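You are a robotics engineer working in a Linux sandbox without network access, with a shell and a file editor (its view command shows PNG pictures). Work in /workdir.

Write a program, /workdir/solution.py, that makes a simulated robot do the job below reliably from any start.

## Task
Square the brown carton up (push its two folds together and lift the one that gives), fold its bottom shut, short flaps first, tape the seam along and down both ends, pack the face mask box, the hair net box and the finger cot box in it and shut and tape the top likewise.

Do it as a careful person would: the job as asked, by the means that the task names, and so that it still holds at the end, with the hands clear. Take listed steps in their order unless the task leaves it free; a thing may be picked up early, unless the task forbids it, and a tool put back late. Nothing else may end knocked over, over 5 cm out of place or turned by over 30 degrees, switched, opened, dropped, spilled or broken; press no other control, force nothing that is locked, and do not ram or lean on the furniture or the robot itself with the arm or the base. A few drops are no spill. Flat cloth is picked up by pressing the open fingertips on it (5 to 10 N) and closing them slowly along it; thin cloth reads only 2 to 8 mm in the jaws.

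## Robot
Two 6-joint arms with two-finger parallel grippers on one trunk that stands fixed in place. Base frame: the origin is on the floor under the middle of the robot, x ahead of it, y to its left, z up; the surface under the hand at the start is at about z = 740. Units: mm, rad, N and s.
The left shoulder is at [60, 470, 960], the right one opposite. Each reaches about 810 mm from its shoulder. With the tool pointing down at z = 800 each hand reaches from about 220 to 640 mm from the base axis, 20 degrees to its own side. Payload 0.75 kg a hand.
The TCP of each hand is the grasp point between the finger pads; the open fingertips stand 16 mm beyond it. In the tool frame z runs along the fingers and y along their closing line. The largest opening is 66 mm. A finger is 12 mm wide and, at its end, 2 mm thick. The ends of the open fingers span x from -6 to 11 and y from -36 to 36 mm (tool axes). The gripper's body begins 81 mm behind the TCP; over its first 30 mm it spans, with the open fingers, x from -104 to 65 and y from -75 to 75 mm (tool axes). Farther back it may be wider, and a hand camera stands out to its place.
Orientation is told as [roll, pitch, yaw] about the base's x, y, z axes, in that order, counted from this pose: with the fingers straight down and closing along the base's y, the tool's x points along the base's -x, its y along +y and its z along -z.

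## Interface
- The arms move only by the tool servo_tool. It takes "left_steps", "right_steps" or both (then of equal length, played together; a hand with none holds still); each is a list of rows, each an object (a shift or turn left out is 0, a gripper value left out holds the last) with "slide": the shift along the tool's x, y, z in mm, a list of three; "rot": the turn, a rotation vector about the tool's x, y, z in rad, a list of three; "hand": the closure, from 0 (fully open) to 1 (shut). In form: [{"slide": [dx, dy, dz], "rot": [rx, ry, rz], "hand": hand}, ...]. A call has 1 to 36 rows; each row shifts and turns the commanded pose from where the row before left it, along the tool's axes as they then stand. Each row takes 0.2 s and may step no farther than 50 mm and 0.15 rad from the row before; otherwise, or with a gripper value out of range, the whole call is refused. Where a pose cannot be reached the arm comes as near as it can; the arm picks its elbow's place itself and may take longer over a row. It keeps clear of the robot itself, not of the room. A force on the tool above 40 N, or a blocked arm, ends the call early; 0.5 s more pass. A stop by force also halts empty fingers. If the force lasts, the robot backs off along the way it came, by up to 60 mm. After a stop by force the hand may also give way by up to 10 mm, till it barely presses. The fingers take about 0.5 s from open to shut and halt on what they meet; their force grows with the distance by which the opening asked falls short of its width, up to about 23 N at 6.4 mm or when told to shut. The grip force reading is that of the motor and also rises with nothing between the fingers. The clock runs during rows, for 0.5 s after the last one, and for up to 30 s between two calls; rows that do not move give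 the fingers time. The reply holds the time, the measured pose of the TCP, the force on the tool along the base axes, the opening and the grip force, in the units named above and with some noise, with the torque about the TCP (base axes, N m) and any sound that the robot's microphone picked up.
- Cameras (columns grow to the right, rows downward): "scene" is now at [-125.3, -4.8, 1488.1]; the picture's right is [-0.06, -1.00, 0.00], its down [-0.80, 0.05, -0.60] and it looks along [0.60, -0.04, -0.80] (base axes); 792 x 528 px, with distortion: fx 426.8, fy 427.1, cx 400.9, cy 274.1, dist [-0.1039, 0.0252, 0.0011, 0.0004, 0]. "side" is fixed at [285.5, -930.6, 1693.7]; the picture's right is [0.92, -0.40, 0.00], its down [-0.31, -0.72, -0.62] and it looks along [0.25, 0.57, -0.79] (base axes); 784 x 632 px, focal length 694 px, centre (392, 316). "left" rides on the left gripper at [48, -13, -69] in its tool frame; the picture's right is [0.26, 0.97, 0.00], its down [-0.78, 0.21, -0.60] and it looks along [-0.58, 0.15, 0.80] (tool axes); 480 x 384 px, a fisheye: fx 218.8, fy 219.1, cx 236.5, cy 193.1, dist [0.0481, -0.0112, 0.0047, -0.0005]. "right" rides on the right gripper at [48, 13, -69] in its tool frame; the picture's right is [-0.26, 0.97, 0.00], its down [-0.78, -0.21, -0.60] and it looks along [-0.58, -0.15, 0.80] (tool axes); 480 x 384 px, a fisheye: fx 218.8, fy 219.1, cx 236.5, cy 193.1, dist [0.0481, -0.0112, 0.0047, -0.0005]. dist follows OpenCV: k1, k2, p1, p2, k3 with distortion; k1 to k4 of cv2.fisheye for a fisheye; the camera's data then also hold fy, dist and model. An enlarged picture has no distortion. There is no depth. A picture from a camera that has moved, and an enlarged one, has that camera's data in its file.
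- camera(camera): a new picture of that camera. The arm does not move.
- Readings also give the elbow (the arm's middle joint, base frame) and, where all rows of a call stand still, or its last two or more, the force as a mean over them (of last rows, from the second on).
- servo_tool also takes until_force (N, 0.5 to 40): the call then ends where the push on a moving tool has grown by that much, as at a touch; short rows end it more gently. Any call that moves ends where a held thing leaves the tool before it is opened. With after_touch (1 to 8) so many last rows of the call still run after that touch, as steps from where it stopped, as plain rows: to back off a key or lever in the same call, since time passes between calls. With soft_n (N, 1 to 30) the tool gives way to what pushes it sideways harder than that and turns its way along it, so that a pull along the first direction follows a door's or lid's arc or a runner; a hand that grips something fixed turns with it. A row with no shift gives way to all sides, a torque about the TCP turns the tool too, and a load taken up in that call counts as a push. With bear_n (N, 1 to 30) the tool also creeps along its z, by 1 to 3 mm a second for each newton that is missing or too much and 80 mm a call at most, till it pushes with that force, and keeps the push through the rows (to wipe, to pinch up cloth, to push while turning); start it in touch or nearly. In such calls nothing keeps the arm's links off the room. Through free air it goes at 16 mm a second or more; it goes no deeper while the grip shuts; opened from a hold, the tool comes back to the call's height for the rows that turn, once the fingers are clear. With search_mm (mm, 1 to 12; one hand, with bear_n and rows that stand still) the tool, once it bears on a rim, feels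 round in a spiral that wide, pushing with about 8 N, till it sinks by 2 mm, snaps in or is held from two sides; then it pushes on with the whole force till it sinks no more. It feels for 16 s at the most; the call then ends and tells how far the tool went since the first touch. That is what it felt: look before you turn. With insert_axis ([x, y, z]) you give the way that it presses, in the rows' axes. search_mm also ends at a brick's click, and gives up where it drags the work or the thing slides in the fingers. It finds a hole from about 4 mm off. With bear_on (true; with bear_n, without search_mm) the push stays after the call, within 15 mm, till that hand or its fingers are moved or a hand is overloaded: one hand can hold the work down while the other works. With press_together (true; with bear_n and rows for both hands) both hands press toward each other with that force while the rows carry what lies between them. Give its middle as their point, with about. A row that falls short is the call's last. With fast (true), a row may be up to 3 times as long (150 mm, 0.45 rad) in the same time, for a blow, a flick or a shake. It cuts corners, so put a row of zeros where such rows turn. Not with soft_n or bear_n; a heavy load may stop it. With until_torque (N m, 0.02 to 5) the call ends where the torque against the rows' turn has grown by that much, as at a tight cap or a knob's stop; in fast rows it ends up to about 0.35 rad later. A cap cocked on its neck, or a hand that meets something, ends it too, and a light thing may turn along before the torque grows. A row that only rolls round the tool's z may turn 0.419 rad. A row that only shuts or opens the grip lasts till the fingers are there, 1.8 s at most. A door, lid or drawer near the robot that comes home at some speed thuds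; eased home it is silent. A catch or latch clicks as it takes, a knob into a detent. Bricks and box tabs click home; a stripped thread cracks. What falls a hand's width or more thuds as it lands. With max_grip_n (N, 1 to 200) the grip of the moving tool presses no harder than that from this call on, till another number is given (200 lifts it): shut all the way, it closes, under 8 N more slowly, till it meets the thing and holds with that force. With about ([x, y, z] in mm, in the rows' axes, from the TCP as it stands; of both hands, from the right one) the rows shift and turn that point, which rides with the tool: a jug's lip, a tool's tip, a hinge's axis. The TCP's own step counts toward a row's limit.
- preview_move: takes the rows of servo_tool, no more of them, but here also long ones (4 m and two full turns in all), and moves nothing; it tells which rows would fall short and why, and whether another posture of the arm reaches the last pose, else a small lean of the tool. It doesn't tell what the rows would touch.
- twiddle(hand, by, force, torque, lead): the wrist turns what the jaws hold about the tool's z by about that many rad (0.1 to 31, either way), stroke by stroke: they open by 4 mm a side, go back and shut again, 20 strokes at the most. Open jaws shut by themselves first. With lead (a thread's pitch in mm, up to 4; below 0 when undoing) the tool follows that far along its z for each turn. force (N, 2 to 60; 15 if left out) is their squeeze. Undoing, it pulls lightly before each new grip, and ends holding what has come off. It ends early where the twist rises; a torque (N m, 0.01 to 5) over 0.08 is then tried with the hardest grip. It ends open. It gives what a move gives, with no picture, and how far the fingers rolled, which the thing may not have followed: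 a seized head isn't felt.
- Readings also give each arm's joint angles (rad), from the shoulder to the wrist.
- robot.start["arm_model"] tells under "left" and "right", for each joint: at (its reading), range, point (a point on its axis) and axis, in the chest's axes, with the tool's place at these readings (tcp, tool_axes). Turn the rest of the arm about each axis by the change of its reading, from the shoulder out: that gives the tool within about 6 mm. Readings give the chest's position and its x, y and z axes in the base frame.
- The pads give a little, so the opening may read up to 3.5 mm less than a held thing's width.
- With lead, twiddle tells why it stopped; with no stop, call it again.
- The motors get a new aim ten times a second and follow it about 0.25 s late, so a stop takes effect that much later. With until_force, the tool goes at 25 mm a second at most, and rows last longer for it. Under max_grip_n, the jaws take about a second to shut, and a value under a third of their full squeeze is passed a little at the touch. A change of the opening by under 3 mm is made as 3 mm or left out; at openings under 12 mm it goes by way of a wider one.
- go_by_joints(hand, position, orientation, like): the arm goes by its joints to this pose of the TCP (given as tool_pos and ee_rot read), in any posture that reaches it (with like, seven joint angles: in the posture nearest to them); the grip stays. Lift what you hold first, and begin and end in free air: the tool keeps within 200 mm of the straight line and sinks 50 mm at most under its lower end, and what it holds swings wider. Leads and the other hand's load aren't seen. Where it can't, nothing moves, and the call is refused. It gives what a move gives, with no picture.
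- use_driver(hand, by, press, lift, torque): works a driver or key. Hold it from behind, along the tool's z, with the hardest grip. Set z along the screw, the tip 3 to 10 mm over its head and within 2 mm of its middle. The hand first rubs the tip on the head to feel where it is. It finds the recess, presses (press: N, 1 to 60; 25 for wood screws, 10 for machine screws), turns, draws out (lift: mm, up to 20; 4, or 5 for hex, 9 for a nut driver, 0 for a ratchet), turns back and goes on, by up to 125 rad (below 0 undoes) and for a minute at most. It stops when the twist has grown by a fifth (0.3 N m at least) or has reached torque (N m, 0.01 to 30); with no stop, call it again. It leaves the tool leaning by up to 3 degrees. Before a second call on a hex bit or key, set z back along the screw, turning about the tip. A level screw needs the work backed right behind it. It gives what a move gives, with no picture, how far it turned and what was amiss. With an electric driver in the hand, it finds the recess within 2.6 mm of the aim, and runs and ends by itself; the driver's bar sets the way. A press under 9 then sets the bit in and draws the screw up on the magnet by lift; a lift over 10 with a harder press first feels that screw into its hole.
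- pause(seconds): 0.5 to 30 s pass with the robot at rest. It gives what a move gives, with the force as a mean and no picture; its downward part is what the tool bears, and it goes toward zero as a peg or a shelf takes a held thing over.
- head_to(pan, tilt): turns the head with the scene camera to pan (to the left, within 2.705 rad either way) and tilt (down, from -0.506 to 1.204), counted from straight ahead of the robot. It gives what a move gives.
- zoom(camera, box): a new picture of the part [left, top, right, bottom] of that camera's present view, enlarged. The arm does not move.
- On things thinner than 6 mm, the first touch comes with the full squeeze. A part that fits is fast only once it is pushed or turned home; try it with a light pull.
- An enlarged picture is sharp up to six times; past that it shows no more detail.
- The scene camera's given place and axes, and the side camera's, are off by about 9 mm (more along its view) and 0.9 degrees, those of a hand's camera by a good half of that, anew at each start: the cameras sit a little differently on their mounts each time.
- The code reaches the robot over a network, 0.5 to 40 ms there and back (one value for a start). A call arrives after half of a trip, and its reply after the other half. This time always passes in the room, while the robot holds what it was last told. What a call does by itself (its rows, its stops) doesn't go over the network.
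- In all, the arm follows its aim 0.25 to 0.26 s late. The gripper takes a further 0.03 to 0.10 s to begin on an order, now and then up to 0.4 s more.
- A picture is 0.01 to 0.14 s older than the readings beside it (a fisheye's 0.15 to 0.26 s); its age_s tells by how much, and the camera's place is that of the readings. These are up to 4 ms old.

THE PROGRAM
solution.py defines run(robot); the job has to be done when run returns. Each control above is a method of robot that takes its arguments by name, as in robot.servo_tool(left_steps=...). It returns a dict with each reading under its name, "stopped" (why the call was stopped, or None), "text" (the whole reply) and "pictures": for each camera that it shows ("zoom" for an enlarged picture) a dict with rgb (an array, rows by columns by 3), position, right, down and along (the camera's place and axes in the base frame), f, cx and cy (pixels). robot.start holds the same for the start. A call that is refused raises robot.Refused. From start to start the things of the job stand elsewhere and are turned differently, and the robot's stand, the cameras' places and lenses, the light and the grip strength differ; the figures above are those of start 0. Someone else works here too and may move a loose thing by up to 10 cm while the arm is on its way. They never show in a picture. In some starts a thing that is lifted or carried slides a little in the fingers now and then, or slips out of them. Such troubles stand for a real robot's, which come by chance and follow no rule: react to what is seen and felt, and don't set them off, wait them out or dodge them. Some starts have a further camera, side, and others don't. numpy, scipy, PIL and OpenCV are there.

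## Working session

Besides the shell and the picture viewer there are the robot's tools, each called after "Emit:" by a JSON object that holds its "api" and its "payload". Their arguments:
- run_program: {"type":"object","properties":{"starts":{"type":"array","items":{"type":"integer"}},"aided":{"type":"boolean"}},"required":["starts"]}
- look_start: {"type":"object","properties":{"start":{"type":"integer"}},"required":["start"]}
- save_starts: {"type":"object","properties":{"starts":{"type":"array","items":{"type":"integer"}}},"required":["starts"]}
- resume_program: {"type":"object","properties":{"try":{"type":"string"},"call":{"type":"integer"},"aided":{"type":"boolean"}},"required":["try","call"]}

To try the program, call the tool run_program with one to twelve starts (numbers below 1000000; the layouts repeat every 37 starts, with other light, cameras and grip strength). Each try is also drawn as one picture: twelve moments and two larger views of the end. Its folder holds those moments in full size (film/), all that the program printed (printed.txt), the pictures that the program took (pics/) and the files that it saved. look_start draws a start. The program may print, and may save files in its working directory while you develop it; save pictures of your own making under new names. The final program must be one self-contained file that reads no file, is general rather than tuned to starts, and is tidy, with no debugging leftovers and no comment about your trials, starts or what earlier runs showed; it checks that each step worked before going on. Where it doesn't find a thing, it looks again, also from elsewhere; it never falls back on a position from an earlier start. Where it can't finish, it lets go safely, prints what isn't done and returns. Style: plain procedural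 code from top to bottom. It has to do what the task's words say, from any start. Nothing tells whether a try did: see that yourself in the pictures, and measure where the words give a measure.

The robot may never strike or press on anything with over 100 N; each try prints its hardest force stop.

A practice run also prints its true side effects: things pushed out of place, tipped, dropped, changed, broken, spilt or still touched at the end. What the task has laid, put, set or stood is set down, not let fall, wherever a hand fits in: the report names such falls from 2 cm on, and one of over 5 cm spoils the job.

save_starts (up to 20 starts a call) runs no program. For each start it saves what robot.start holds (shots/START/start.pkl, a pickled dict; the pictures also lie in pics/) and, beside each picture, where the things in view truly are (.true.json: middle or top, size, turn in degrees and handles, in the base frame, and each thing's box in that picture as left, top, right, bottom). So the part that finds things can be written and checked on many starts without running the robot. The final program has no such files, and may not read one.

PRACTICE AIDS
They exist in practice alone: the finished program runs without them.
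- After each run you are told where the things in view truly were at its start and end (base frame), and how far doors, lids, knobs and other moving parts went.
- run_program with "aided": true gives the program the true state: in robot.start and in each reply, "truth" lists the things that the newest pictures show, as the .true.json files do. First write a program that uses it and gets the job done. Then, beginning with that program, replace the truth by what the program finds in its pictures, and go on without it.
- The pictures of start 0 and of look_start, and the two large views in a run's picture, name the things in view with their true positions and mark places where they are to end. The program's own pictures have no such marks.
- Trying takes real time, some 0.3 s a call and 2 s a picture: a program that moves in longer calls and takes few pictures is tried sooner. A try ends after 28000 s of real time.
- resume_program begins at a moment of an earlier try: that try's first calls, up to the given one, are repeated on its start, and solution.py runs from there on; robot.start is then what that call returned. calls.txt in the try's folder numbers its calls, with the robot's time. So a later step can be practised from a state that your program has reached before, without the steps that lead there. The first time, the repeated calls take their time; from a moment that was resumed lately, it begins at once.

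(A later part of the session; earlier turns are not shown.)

```bash
cd /workdir && ls runs | tail -30
```

```text
087_start7
087_start9
088_start35
089_start35
090_start35
091_start35
092_start55
092_start59
092_start60
092_start61
092_start62
092_start64
092_start65
092_start66
092_start67
092_start69
092_start70
092_start71
093_start40
093_start42
093_start45
093_start47
093_start49
093_start54
093_start56
093_start58
093_start63
093_start68
093_start72
093_start73
```

```bash
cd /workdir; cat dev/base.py
```

```text
import math
import numpy as np
import cv2
from scipy.spatial.transform import Rotation
from scipy.optimize import least_squares
from scipy.sparse.csgraph import shortest_path

S = {}
HANDS = ('left', 'right')
SIDE = {'left': 1.0, 'right': -1.0}
DOWN = np.diag([-1.0, 1.0, -1.0])
X, Y, Z = np.eye(3)
NOTHING = np.zeros(3)
TABLE, UPRIGHT, BOTTOM_UP = 740.0, 793.0, 876.0
LIMITS = np.array([[-3.054, 3.054], [-1.815, 1.221], [0.035, 2.82], [-3.054, 3.054], [-1.832, 2.199], [-3.054, 3.054]])
GIVE = np.array([0.0, 2.6, 3.0, 12.0, 11.0, 12.0]) / 1000
SOFT = np.array([11.5, 3.5, 5.0, 12.0, 10.0, 20.0]) / 1000
DRAG = np.array([1.5, 6.0, 5.0, 1.5, 1.5, 3.0]) / 1000


class Failed(Exception):
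    pass


# ---------------------------------------------------------------- geometry

def vec(*a):
    return np.array(a, float)


def cos(deg):
    return math.cos(math.radians(deg))


def sin(deg):
    return math.sin(math.radians(deg))


def heading(deg):
    return vec(cos(deg), sin(deg), 0)


def azimuth(v):
    return math.degrees(math.atan2(v[1], v[0]))


def unit(v):
    v = np.asarray(v, float)
    return v / np.linalg.norm(v)


def rotm(v):
    return cv2.Rodrigues(np.asarray(v, float))[0]


def rotv(R):
    return Rotation.from_matrix(R).as_rotvec()


def turn(axis, deg):
    return rotm(unit(axis) * math.radians(deg))


def frame(z, y=None, x=None):
    """Tool axes with the fingers along z, and y or x as near to the given direction as can be."""
    z = unit(z)
    x = unit(np.cross(y, z)) if y is not None else unit(x - z * np.dot(x, z))
    return np.column_stack([x, np.cross(z, x), z])


def lean(n, deg):
    """Tool axes leaning back toward the level direction n, with the jaws closing across it and the camera below."""
    return frame(-n * sin(deg) - Z * cos(deg), x=n * cos(deg) - Z * sin(deg))


def shifted(pose, d):
    return pose[0] + d, pose[1]


def backed(pose, mm):
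    return shifted(pose, -pose[1][:, 2] * mm)


def homeward(hand, p):
    """The level direction from p to a shoulder."""
    return unit(vec(60 - p[0], 470 * SIDE[hand] - p[1], 0))


def reaching(hand, p, deg):
    """The pose with the fingertips at p and the hand leaning back toward its shoulder."""
    return tip(p, lean(homeward(hand, p), deg))


def in_line(hand, p, y):
    """The pose with the fingertips at p, closing along y, and in the arm's upright plane, so that the forearm need not roll."""
    at = p, None
    for _ in range(2):
        z = np.cross(y, np.cross(Z, homeward(hand, at[0])))
        at = tip(p, frame(-z * np.sign(z[2]), y=y))
    return at


def slab(centre, axes, half):
    """A block: its middle, its three axes as rows and its half sizes."""
    return np.asarray(centre, float), np.asarray(axes, float), np.asarray(half, float)


def upright(centre, d, half):
    return slab(centre, [d, np.cross(Z, d), Z], half)


def between(a, b, t):
    return a[0] + (b[0] - a[0]) * t, a[1] @ rotm(rotv(a[1].T @ b[1]) * t)


def rows_needed(a, b, step, spin):
    return max(1, math.ceil(max(np.linalg.norm(b[0] - a[0]) / step, np.linalg.norm(rotv(a[1].T @ b[1])) / spin) - 1e-6))


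def tip(p, R, off=(2.5, 0, 16)):
    """The pose that puts a point of the tool, by default the fingertips' middle, at p."""
    return np.asarray(p, float) - R @ np.array(off, float), R


# ---------------------------------------------------------------- the arms' kinematics

def arm_points(hand, q):
    """Shoulder, elbow, wrist, TCP, tool axes and joint axes for six joint angles."""
    s = -SIDE[hand]
    shoulder = vec(60, 470 * SIDE[hand], 960)
    upper = rotm(Z * s * q[0]) @ rotm(Y * q[1])
    elbow = shoulder + upper @ vec(59.55, 0, 300)
    fore = upper @ rotm(Y * (q[2] - math.pi / 2))
    wrist = elbow + fore[:, 0] * 300
    bent = fore @ rotm(X * s * q[3]) @ rotm(Y * q[4])
    R = bent @ rotm(X * s * q[5])
    tool = np.column_stack([-R[:, 2], R[:, 1], R[:, 0]])
    axes = np.array([Z * s, upper[:, 1], upper[:, 1], fore[:, 0] * s, bent[:, 1], bent[:, 0] * s])
    return shoulder, elbow, wrist, wrist + 199.8 * tool[:, 2], tool, axes


def tool_at(hand, q):
    return arm_points(hand, q)[3:5]


def arm_joints(hand, p, R, like=None):
    """Joint angles for a pose, with the elbow up and the wrist nearest to like; None if out of reach."""
    s = -SIDE[hand]
    w = p - 199.8 * R[:, 2] - vec(60, 470 * SIDE[hand], 960)
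    az, r = math.atan2(w[1], w[0]), math.hypot(w[0], w[1])
    d, a = np.linalg.norm(w), 305.85
    if not 60 < d < a + 300:
        return None
    q1 = math.atan2(r, w[2]) - math.acos((a * a + d * d - 300 ** 2) / (2 * a * d)) - 0.19595
    q2 = math.pi - math.acos((a * a + 300 ** 2 - d * d) / (2 * a * 300)) + 0.19595
    M = (rotm(Z * az) @ rotm(Y * (q1 + q2 - math.pi / 2))).T @ np.column_stack([R[:, 2], R[:, 1], -R[:, 0]])
    q4 = math.acos(np.clip(M[0, 0], -1, 1))
    both = [vec(s * az, q1, q2, s * math.atan2(k * M[1, 0], -k * M[2, 0]), k * q4, s * math.atan2(k * M[0, 1], k * M[0, 2])) for k in (1, -1)]
    q = both[0] if like is None else min(both, key=lambda q: np.abs(q - like).sum())
    if like is not None and q4 < 0.03 and abs(like[4]) < 1:
        q[3:] = like[3], q[4] * math.cos(q[3] - like[3]), like[5] + (q[3] + q[5] - like[3] - like[5] + math.pi) % (2 * math.pi) - math.pi
    return q


def margin(q):
    """How far, in rad, the joints are from their limits and the arm from its full stretch."""
    return -9.0 if q is None else min((q - LIMITS[:, 0]).min(), (LIMITS[:, 1] - q).min(), q[2] - 0.25)


def in_reach(hand, pose):
    """The pose, leant toward the shoulder about the tool's working point, by 15 degrees at most, if the arm needs that to get there."""
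    p, R = pose
    point = p + R @ S['point'][hand]
    for _ in range(50):
        q = arm_joints(hand, p, R)
        if q is not None and q[2] > 0.48 and q[1] < 1.16:
            break
        M = turn(np.cross(p - 199.8 * R[:, 2] - point, vec(60, 470 * SIDE[hand], 960) - point), 0.3)
        p, R = point + M @ (p - point), M @ R
    return p, R


def easy(hand, pose):
    """The joint angles for a pose with the least twist in the wrist."""
    both = [arm_joints(hand, *in_reach(hand, pose), vec(0, 0, 0, 0, k * 9, 0)) for k in (1, -1)]
    if both[0] is None:
        raise Failed('the %s hand cannot reach %s' % (hand, np.round(pose[0])))
    return min(both, key=lambda q: abs(q[3]) + abs(q[5]) + 9 * (margin(q) < 0))


def slack(hand, poses):
    """The least margin along a row of poses, also from a straight wrist, and the joint angles, for the better wrist posture."""
    best, poses = (-9.0, []), [in_reach(hand, pose) for pose in poses]
    for k in (9, -9):
        way = [vec(0, 0, 0, 0, k, 0)]
        for pose in poses:
            way.append(arm_joints(hand, *pose, way[-1]))
            if way[-1] is None:
                return best
        way = np.unwrap(way[1:], axis=0)
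        bend = way[:, 4] * np.exp(1j * way[:, 3])
        least = min(*map(margin, way), np.abs(np.linspace(bend, np.r_[bend[1:], bend[-1]], 9)).min())
        if least > best[0]:
            best = (least, way)
    return best


def sag(hand, q):
    """How far the soft joints give under the weight of the arm and its load."""
    shoulder, elbow, wrist, p, R, axes = arm_points(hand, q)
    mass, centre = S['load'][hand]
    weights = [(0.8, shoulder * 0.3 + elbow * 0.7, 1), (0.73, elbow * 0.45 + wrist * 0.55, 2), (0.12, wrist + R[:, 2] * 45, 4),
               (0.6, p + R @ vec(-10, 0, -100), 5), (mass, p + R @ centre, 5)]
    torque = np.zeros(6)
    for m, c, last in weights:
        arms = c - np.array([shoulder, shoulder, elbow, wrist, wrist, wrist])
        torque[:last + 1] += (m * 0.00981 * (arms[:, 0] * axes[:, 1] - arms[:, 1] * axes[:, 0]))[:last + 1]
    return GIVE * torque


def strain(hand, q, push):
    """How far beyond its place the arm must be aimed for the fingertips to push with a force."""
    shoulder, elbow, wrist, p, R, axes = arm_points(hand, q)
    arms = p + R @ S['point'][hand] - np.array([shoulder, shoulder, elbow, wrist, wrist, wrist])
    return SOFT * (np.cross(arms, push) * axes).sum(1) / 1000


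# ---------------------------------------------------------------- readings and motion

def take(reply):
    if 'left_tool_pos' in reply:
        S['last'] = reply
    S['heard'] += reply.get('heard', '').split(', ')
    log_reply(reply)
    return reply


def read_pose(hand):
    r = S['last']
    return np.array(r[hand + '_tool_pos'], float), Rotation.from_euler('xyz', r[hand + '_ee_rot']).as_matrix() @ DOWN


def joints(hand):
    """The true joint angles: the readings with their calibrated offsets."""
    return np.delete(np.array(S['last'][hand + '_joint angles'], float), 2) + S['bias'][hand]


def pose(hand):
    return tool_at(hand, joints(hand))


def width(hand):
    return S['last'][hand + '_grip_width']


def aim(hand):
    return tool_at(hand, S['q'][hand])


def lag(hand):
    """How far a hand's working point is behind its aim."""
    (p, R), (p2, R2) = pose(hand), aim(hand)
    return p2 - p + (R2 - R) @ S['point'][hand]


def resync(*hands):
    """Takes the arms' present places as their aims, as the servo does after a stop."""
    for h in hands:
        S['q'][h], S['sent'][h], S['lead'][h], S['push'][h] = joints(h), read_pose(h), np.zeros(6), np.zeros(3)


def begin(robot):
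    S.update(robot=robot, last=robot.start, heard=[], things=dict(FIXED, clutter=CLUTTER), loose=set(HANDS), scene=np.zeros(6), fallen=set())
    for key in ('q', 'sent', 'lead', 'push', 'bias', 'mount', 'load', 'point', 'held', 'white', 'place', 'size', 'packed'):
        S[key] = {}
    for h in HANDS:
        S['bias'][h], S['mount'][h] = np.zeros(6), np.zeros(6)
        unload(h)
        resync(h)


def holding(hand):
    return len(S['held'][hand]) > 0


def unload(hand):
    S['load'][hand], S['point'][hand], S['held'][hand] = (0.0, np.zeros(3)), Z * 16, np.zeros((0, 4))


def check_hands():
    """Notes a thing that has slipped out of a hand, and where it may have fallen."""
    for h in filter(holding, HANDS):
        go(h, aim(h), grip=0, rest=5)
        if width(h) < 15:
            unload(h)
            S['fallen'].add(S['carried'])
            S['place'][S['carried'] + ' box' * (S['carried'] in BOXES)] = pose(h)[0] * (1, 1, 0)


def jump(hand, q):
    """Goes by the joints to true joint angles, which also ties the servo's aim to ours."""
    order = q - S['bias'][hand] - sag(hand, q)
    p, R = tool_at(hand, order)
    rpy = Rotation.from_matrix(R @ DOWN).as_euler('xyz')
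    try:
        reply = take(S['robot'].go_by_joints(hand=hand, position=p.tolist(), orientation=rpy.tolist(), like=np.insert(order, 2, 0).tolist()))
    except S['robot'].Refused as why:
        raise Failed('a move was refused: %s' % why)
    resync(*HANDS if reply['stopped'] else [hand])
    if reply['stopped']:
        raise Failed('a move was stopped: ' + reply['stopped'])
    S['q'][hand], S['sent'][hand], S['loose'] = arm_joints(hand, *tool_at(hand, q), joints(hand)), (p, R), S['loose'] - {hand}


def drive(ways, grip=None, push=None, **options):
    """Plays equally long lists of true joint angles, allowing for offsets, sag and friction."""
    orders = {}
    for h, way in ways.items():
        orders[h] = [S['sent'][h]]
        pushes = np.linspace(S['push'][h], (push or {}).get(h, S['push'][h]), len(way) + 1)[1:]
        for q, S['push'][h] in zip(way, pushes):
            change = q - S['q'][h]
            limit = np.maximum(DRAG, np.abs(S['lead'][h]) - 0.2 * np.abs(change).max())
            S['lead'][h], S['q'][h] = np.clip(S['lead'][h] + 2 * change, -limit, limit), q
            orders[h].append(tool_at(h, q - S['bias'][h] - sag(h, q) + strain(h, q, S['push'][h]) + S['lead'][h]))
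    rows = {h: [] for h in ways}
    for k in range(len(next(iter(ways.values())))):
        n = max(rows_needed(o[k], o[k + 1], 49, 0.148) for o in orders.values())
        for h, o in orders.items():
            for i in range(n):
                (p, R), (p2, R2) = between(o[k], o[k + 1], i / n), between(o[k], o[k + 1], (i + 1) / n)
                rows[h].append({'slide': (R.T @ (p2 - p)).tolist(), 'rot': rotv(R.T @ R2).tolist()})
    for h in ways:
        S['sent'][h] = orders[h][-1]
        if grip and h in grip:
            rows[h][0]['hand'] = float(np.clip(1 - grip[h] / 66, 0, 1))
    total = len(next(iter(rows.values())))
    size = math.ceil(total / math.ceil(total / 36))
    for first in range(0, total, size):
        reply = take(S['robot'].servo_tool(**{h + '_steps': r[first:first + size] for h, r in rows.items()}, **options))
        if reply['stopped']:
            resync(*HANDS)
            raise Failed('a move was stopped: ' + reply['stopped'])
        if 'out of reach' in reply['text']:
            S['loose'] |= set(ways)
    for h in ways:
        if rows_needed(read_pose(h), S['sent'][h], 110, 0.4) > 1:
            resync(h)
            S['loose'].add(h)
            raise Failed('the %s arm fell short' % h)
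        if abs(joints(h)[3] - S['q'][h][3]) > 1.6:
            S['q'][h] = arm_joints(h, *aim(h), joints(h))


def move(left=None, right=None, step=35, spin=0.13, rest=0, **options):
    """Takes the hands along straight lines through lists of poses (p, R), in step with each other."""
    goals = {h: [in_reach(h, p) for p in w] for h, w in (('left', left), ('right', right)) if w is not None}
    at = {h: aim(h) for h in goals}
    ways = {h: [S['q'][h]] for h in goals}
    for k in range(max(len(w) for w in goals.values())):
        to = {h: w[min(k, len(w) - 1)] for h, w in goals.items()}
        n = max(rows_needed(at[h], to[h], step, spin) for h in goals)
        for h in goals:
            for i in range(n):
                q = arm_joints(h, *between(at[h], to[h], (i + 1) / n), ways[h][-1])
                if margin(q) < 0 or abs(q[5] - ways[h][-1][5]) > 4:
                    raise Failed('the %s hand cannot reach %s' % (h, np.round(to[h][0])) + ' %s %s' % (ways[h][-1].round(2), q))
                ways[h].append(q)
        at = to
    drive({h: w[1:] + w[-1:] * rest for h, w in ways.items()}, **options)


def go(hand, *poses, grip=None, push=None, **options):
    move(**{hand: poses}, grip=None if grip is None else {hand: grip}, push=None if push is None else {hand: push}, **options)


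def glide(left=None, right=None, pace=0.09, rest=0, **options):
    """Takes the arms along straight lines in joint space through lists of joint angles."""
    goals = {h: list(w) for h, w in (('left', left), ('right', right)) if w is not None}
    ways = {h: [S['q'][h]] for h in goals}
    for k in range(max(len(w) for w in goals.values())):
        legs = {h: (ways[h][-1], w[min(k, len(w) - 1)]) for h, w in goals.items()}
        n = max(1, math.ceil(max(np.abs((b - a) * vec(1, 1, 1, 0.7, 0.8, 0.7)).max() for a, b in legs.values()) / pace))
        for h, (a, b) in legs.items():
            ways[h] += [a + (b - a) * (i + 1) / n for i in range(n)]
    drive({h: w[1:] + w[-1:] * rest for h, w in ways.items()}, **options)


def jaws(hand, opening, **options):
    drive({hand: [S['q'][hand]]}, grip={hand: opening}, **options)


def settle(*hands, within=1.5):
    """Nudges free hands till they rest where they are aimed."""
    for _ in range(4):
        off = [h for h in hands if np.linalg.norm(pose(h)[0] - aim(h)[0]) > within]
        if not off:
            return
        for h in off:
            S['lead'][h] = np.clip(S['lead'][h] + np.clip(arm_joints(h, *aim(h), joints(h)) - joints(h), -0.02, 0.02) * 0.9, -0.035, 0.035)
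        drive({h: [S['q'][h]] * 2 for h in off})


# ---------------------------------------------------------------- free ways

FIXED = {'table': upright((500, 0, TABLE - 100), X, (900, 1500, 100)), 'stand': upright((-100, 0, 700), X, (245, 700, 165)),
         'mast': upright((-200, 0, 1200), X, (150, 90, 500)), 'back': upright((900, -300, 800), X, (190, 700, 170))}
CLUTTER = upright((450, 0, TABLE), X, (300, 900, 70))
FINGER = vec((2.5, 1, 11, 6), (2.5, 5, -4, 10), (2, 11, -30, 19), (2, 6, -58, 24))
GRIPPER = vec(*[(0, y, -93, 21) for y in (-57, -20, 20, 57)], (-52, 0, -120, 27), (-90, 0, -120, 27), (46, -13, -86, 21), (46, 13, -86, 21),
              (0, 0, -135, 35), (0, 0, -170, 35), *[(x, y, -88, 11) for x in (-12, 12) for y in (-67, 67)])


def balls(hand, q, opening=None, held=True):
    """Rows of x, y, z and radius that cover an arm, its gripper and what it holds."""
    shoulder, elbow, wrist, p, R, _ = arm_points(hand, q)
    finger = FINGER + vec(0, (width(hand) if opening is None else opening) / 2, 0, 0)
    tool = np.vstack([finger, finger * vec(1, -1, 1, 1), GRIPPER, S['held'][hand][:None if held else 0]])
    tool[:, :3] = p + tool[:, :3] @ R.T
    fore = np.linspace(np.r_[wrist, 36], np.r_[elbow, 45], 7)
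    return np.vstack([tool, fore, np.linspace(np.r_[shoulder * 0.4 + elbow * 0.6, 50], np.r_[shoulder - Z * 10, 65], 3)])


def gap_to(B, blocks):
    """The least distance between balls and blocks."""
    C, A, H = (np.array(v) for v in zip(*blocks))
    out = np.abs(np.einsum('mij,nmj->nmi', A, B[:, None, :3] - C)) - H
    return (np.linalg.norm(np.maximum(out, 0), axis=2) + np.minimum(out.max(2), 0) - B[:, 3:]).min()


def gap_between(A, B):
    return (np.linalg.norm(A[:, None, :3] - B[:, :3], axis=2) - A[:, 3:] - B[:, 3]).min()


def body_gap(B):
    """How far an arm's balls are from where the robot halts them in front of its own stand."""
    return gap_to(B, [FIXED['stand']]) - 24


def clearance(B, there):
    """How far an arm's balls are from the things, from the other arm's balls, and its hand from its own shoulder."""
    return min(gap_to(B[:-2], list(S['things'].values())), body_gap(B[:-3]) + 15, gap_between(B, there), gap_between(B[:-10], B[-3:]))


def ease(hand, poses, opening=60, ignore=('carton', 'table')):
    """How comfortably an arm passes through poses, from 0 (at a joint's limit, or touching something) to 1; and its first joint angles."""
    least, way = slack(hand, poses)
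    if least < 0:
        return least, None
    B = np.array([balls(hand, q, opening)[:-3] for q in way])
    gap = gap_to(np.vstack(B), [block for name, block in S['things'].items() if name not in ignore])
    return min(1, least / 0.2, (gap + 4) / 24, (body_gap(np.vstack(B[:, -7:])) + 4) / 16, (B[:, 8:, 2] - B[:, 8:, 3] - TABLE).min() / 15), way[0]


def free_way(hand, goal):
    """Joint angles through which the arm gets to its goal clear of the things and of the other arm."""
    other = HANDS[hand == 'left']
    there, rng = balls(other, S['q'][other]), np.random.default_rng(0)
    ends = [S['q'][hand], goal]
    end_balls = [balls(hand, q) for q in ends]
    end_gaps = [clearance(B, there) for B in end_balls]

    def free(q):
        B = balls(hand, q)
        return clearance(B, there) > min([30] + [g - 3 + 0.15 * np.abs(B - E).max() for g, E in zip(end_gaps, end_balls)])

    nodes = list(ends)
    for q in ends:
        for back, up in ((60, 0), (0, 60), (120, 30), (60, 120), (0, 200), (140, 140)):
            nodes.append(arm_joints(hand, *shifted(backed(tool_at(hand, q), back), Z * up), q))
    for spread in (0, 0.25, 0.5, 0.8):
        nodes += [ends[0] + (goal - ends[0]) * rng.random() + (rng.normal(0, 1, 6) - vec(0, 1, 0, 0, 0, 0)) * spread for _ in range(40 * bool(spread))]
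        nodes = ends + [q for q in nodes[2:] if margin(q) > 0 and free(q)]
        cost = np.linalg.norm((np.array(nodes)[:, None] - nodes) * vec(1, 1, 1, 0.5, 0.6, 0.4), axis=2) + 0.15
        passed = set()
        for _ in range(300):
            before = shortest_path(cost, indices=0, return_predecessors=True)[1]
            if before[1] < 0:
                break
            way = [1]
            while way[0]:
                way.insert(0, before[way[0]])
            for i, j in set(zip(way, way[1:])) - passed:
                between_them = np.linspace(nodes[i], nodes[j], int(np.abs(nodes[i] - nodes[j]).max() / 0.04) + 3)[1:-1]
                if not all(free(q) for q in rng.permutation(between_them)):
                    cost[i, j] = cost[j, i] = 0
                    break
                passed.add((i, j))
            else:
                return [nodes[i] for i in way[1:]]
    raise Failed('no free way for the %s arm' % hand)


def travel(hand, to, grip=None, pace=0.1, rest=0):
    """Takes a hand through free air to a pose or to joint angles. The stretch where the wrist is straight is left to the joints."""
    def along(way, rest=0):
        glide(**{hand: way}, pace=pace, rest=rest, grip=None if grip is None else {hand: grip}, push={hand: NOTHING})

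    goal, way = easy(hand, to) if isinstance(to, tuple) else to, []
    if hand in S['loose']:
        resync(hand)
        if body_gap(balls(hand, joints(hand))[:-3]) < 10:
            go(hand, shifted(aim(hand), vec(6, 0, 50)), step=10)
        jump(hand, joints(hand))
    nodes = [S['q'][hand]] + free_way(hand, goal)
    for a, b in zip(nodes, nodes[1:]):
        straight = [q for q in np.linspace(a, b, 60) if abs(q[4]) < 0.2]
        if straight:
            along(way + straight[:1])
            for q in np.linspace(straight[0], straight[-1], int(np.abs(straight[-1] - straight[0]).max() / 0.7) + 2)[1:]:
                jump(hand, q)
            way = []
        way.append(b)
    along(way, rest)
    if np.abs(joints(hand) - goal).max() > 0.25 or hand in S['loose']:
        jump(hand, goal)


def enter(hand, poses, **options):
    """Takes a hand to the first of some poses, in the posture from which it best gets through the others."""
    least, way = slack(hand, poses)
    if least < 0:
        raise Failed('the %s hand cannot reach %s' % (hand, np.round(poses[0][0])))
    travel(hand, way[0], **options)


def park(*hands):
    """Takes hands to the side, out of the scene camera's view."""
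    for h in hands:
        goal = easy(h, reaching(h, vec(340, 560 * SIDE[h], 1060), 0))
        if np.abs(goal - S['q'][h]).max() > 0.15:
            travel(h, goal, pace=0.12)
            jump(h, goal)


def withdraw(*hands):
    """Opens empty hands where they are near something, backs them off and parks them."""
    def room(to):
        q = arm_joints(h, *in_reach(h, to), S['q'][h])
        return -9 if q is None else min(0.05, margin(q), body_gap(balls(h, q)[:-3]) / 200)

    for h in hands:
        if gap_to(balls(h, joints(h))[:-10], list(S['things'].values())) < 25:
            go(h, aim(h), grip=min(66, width(h) + 25), rest=2, push=NOTHING)
            go(h, max([backed(aim(h), 60), shifted(backed(aim(h), 30), Z * 50), shifted(aim(h), Z * 50)], key=room), step=12)
    park(*hands)
```

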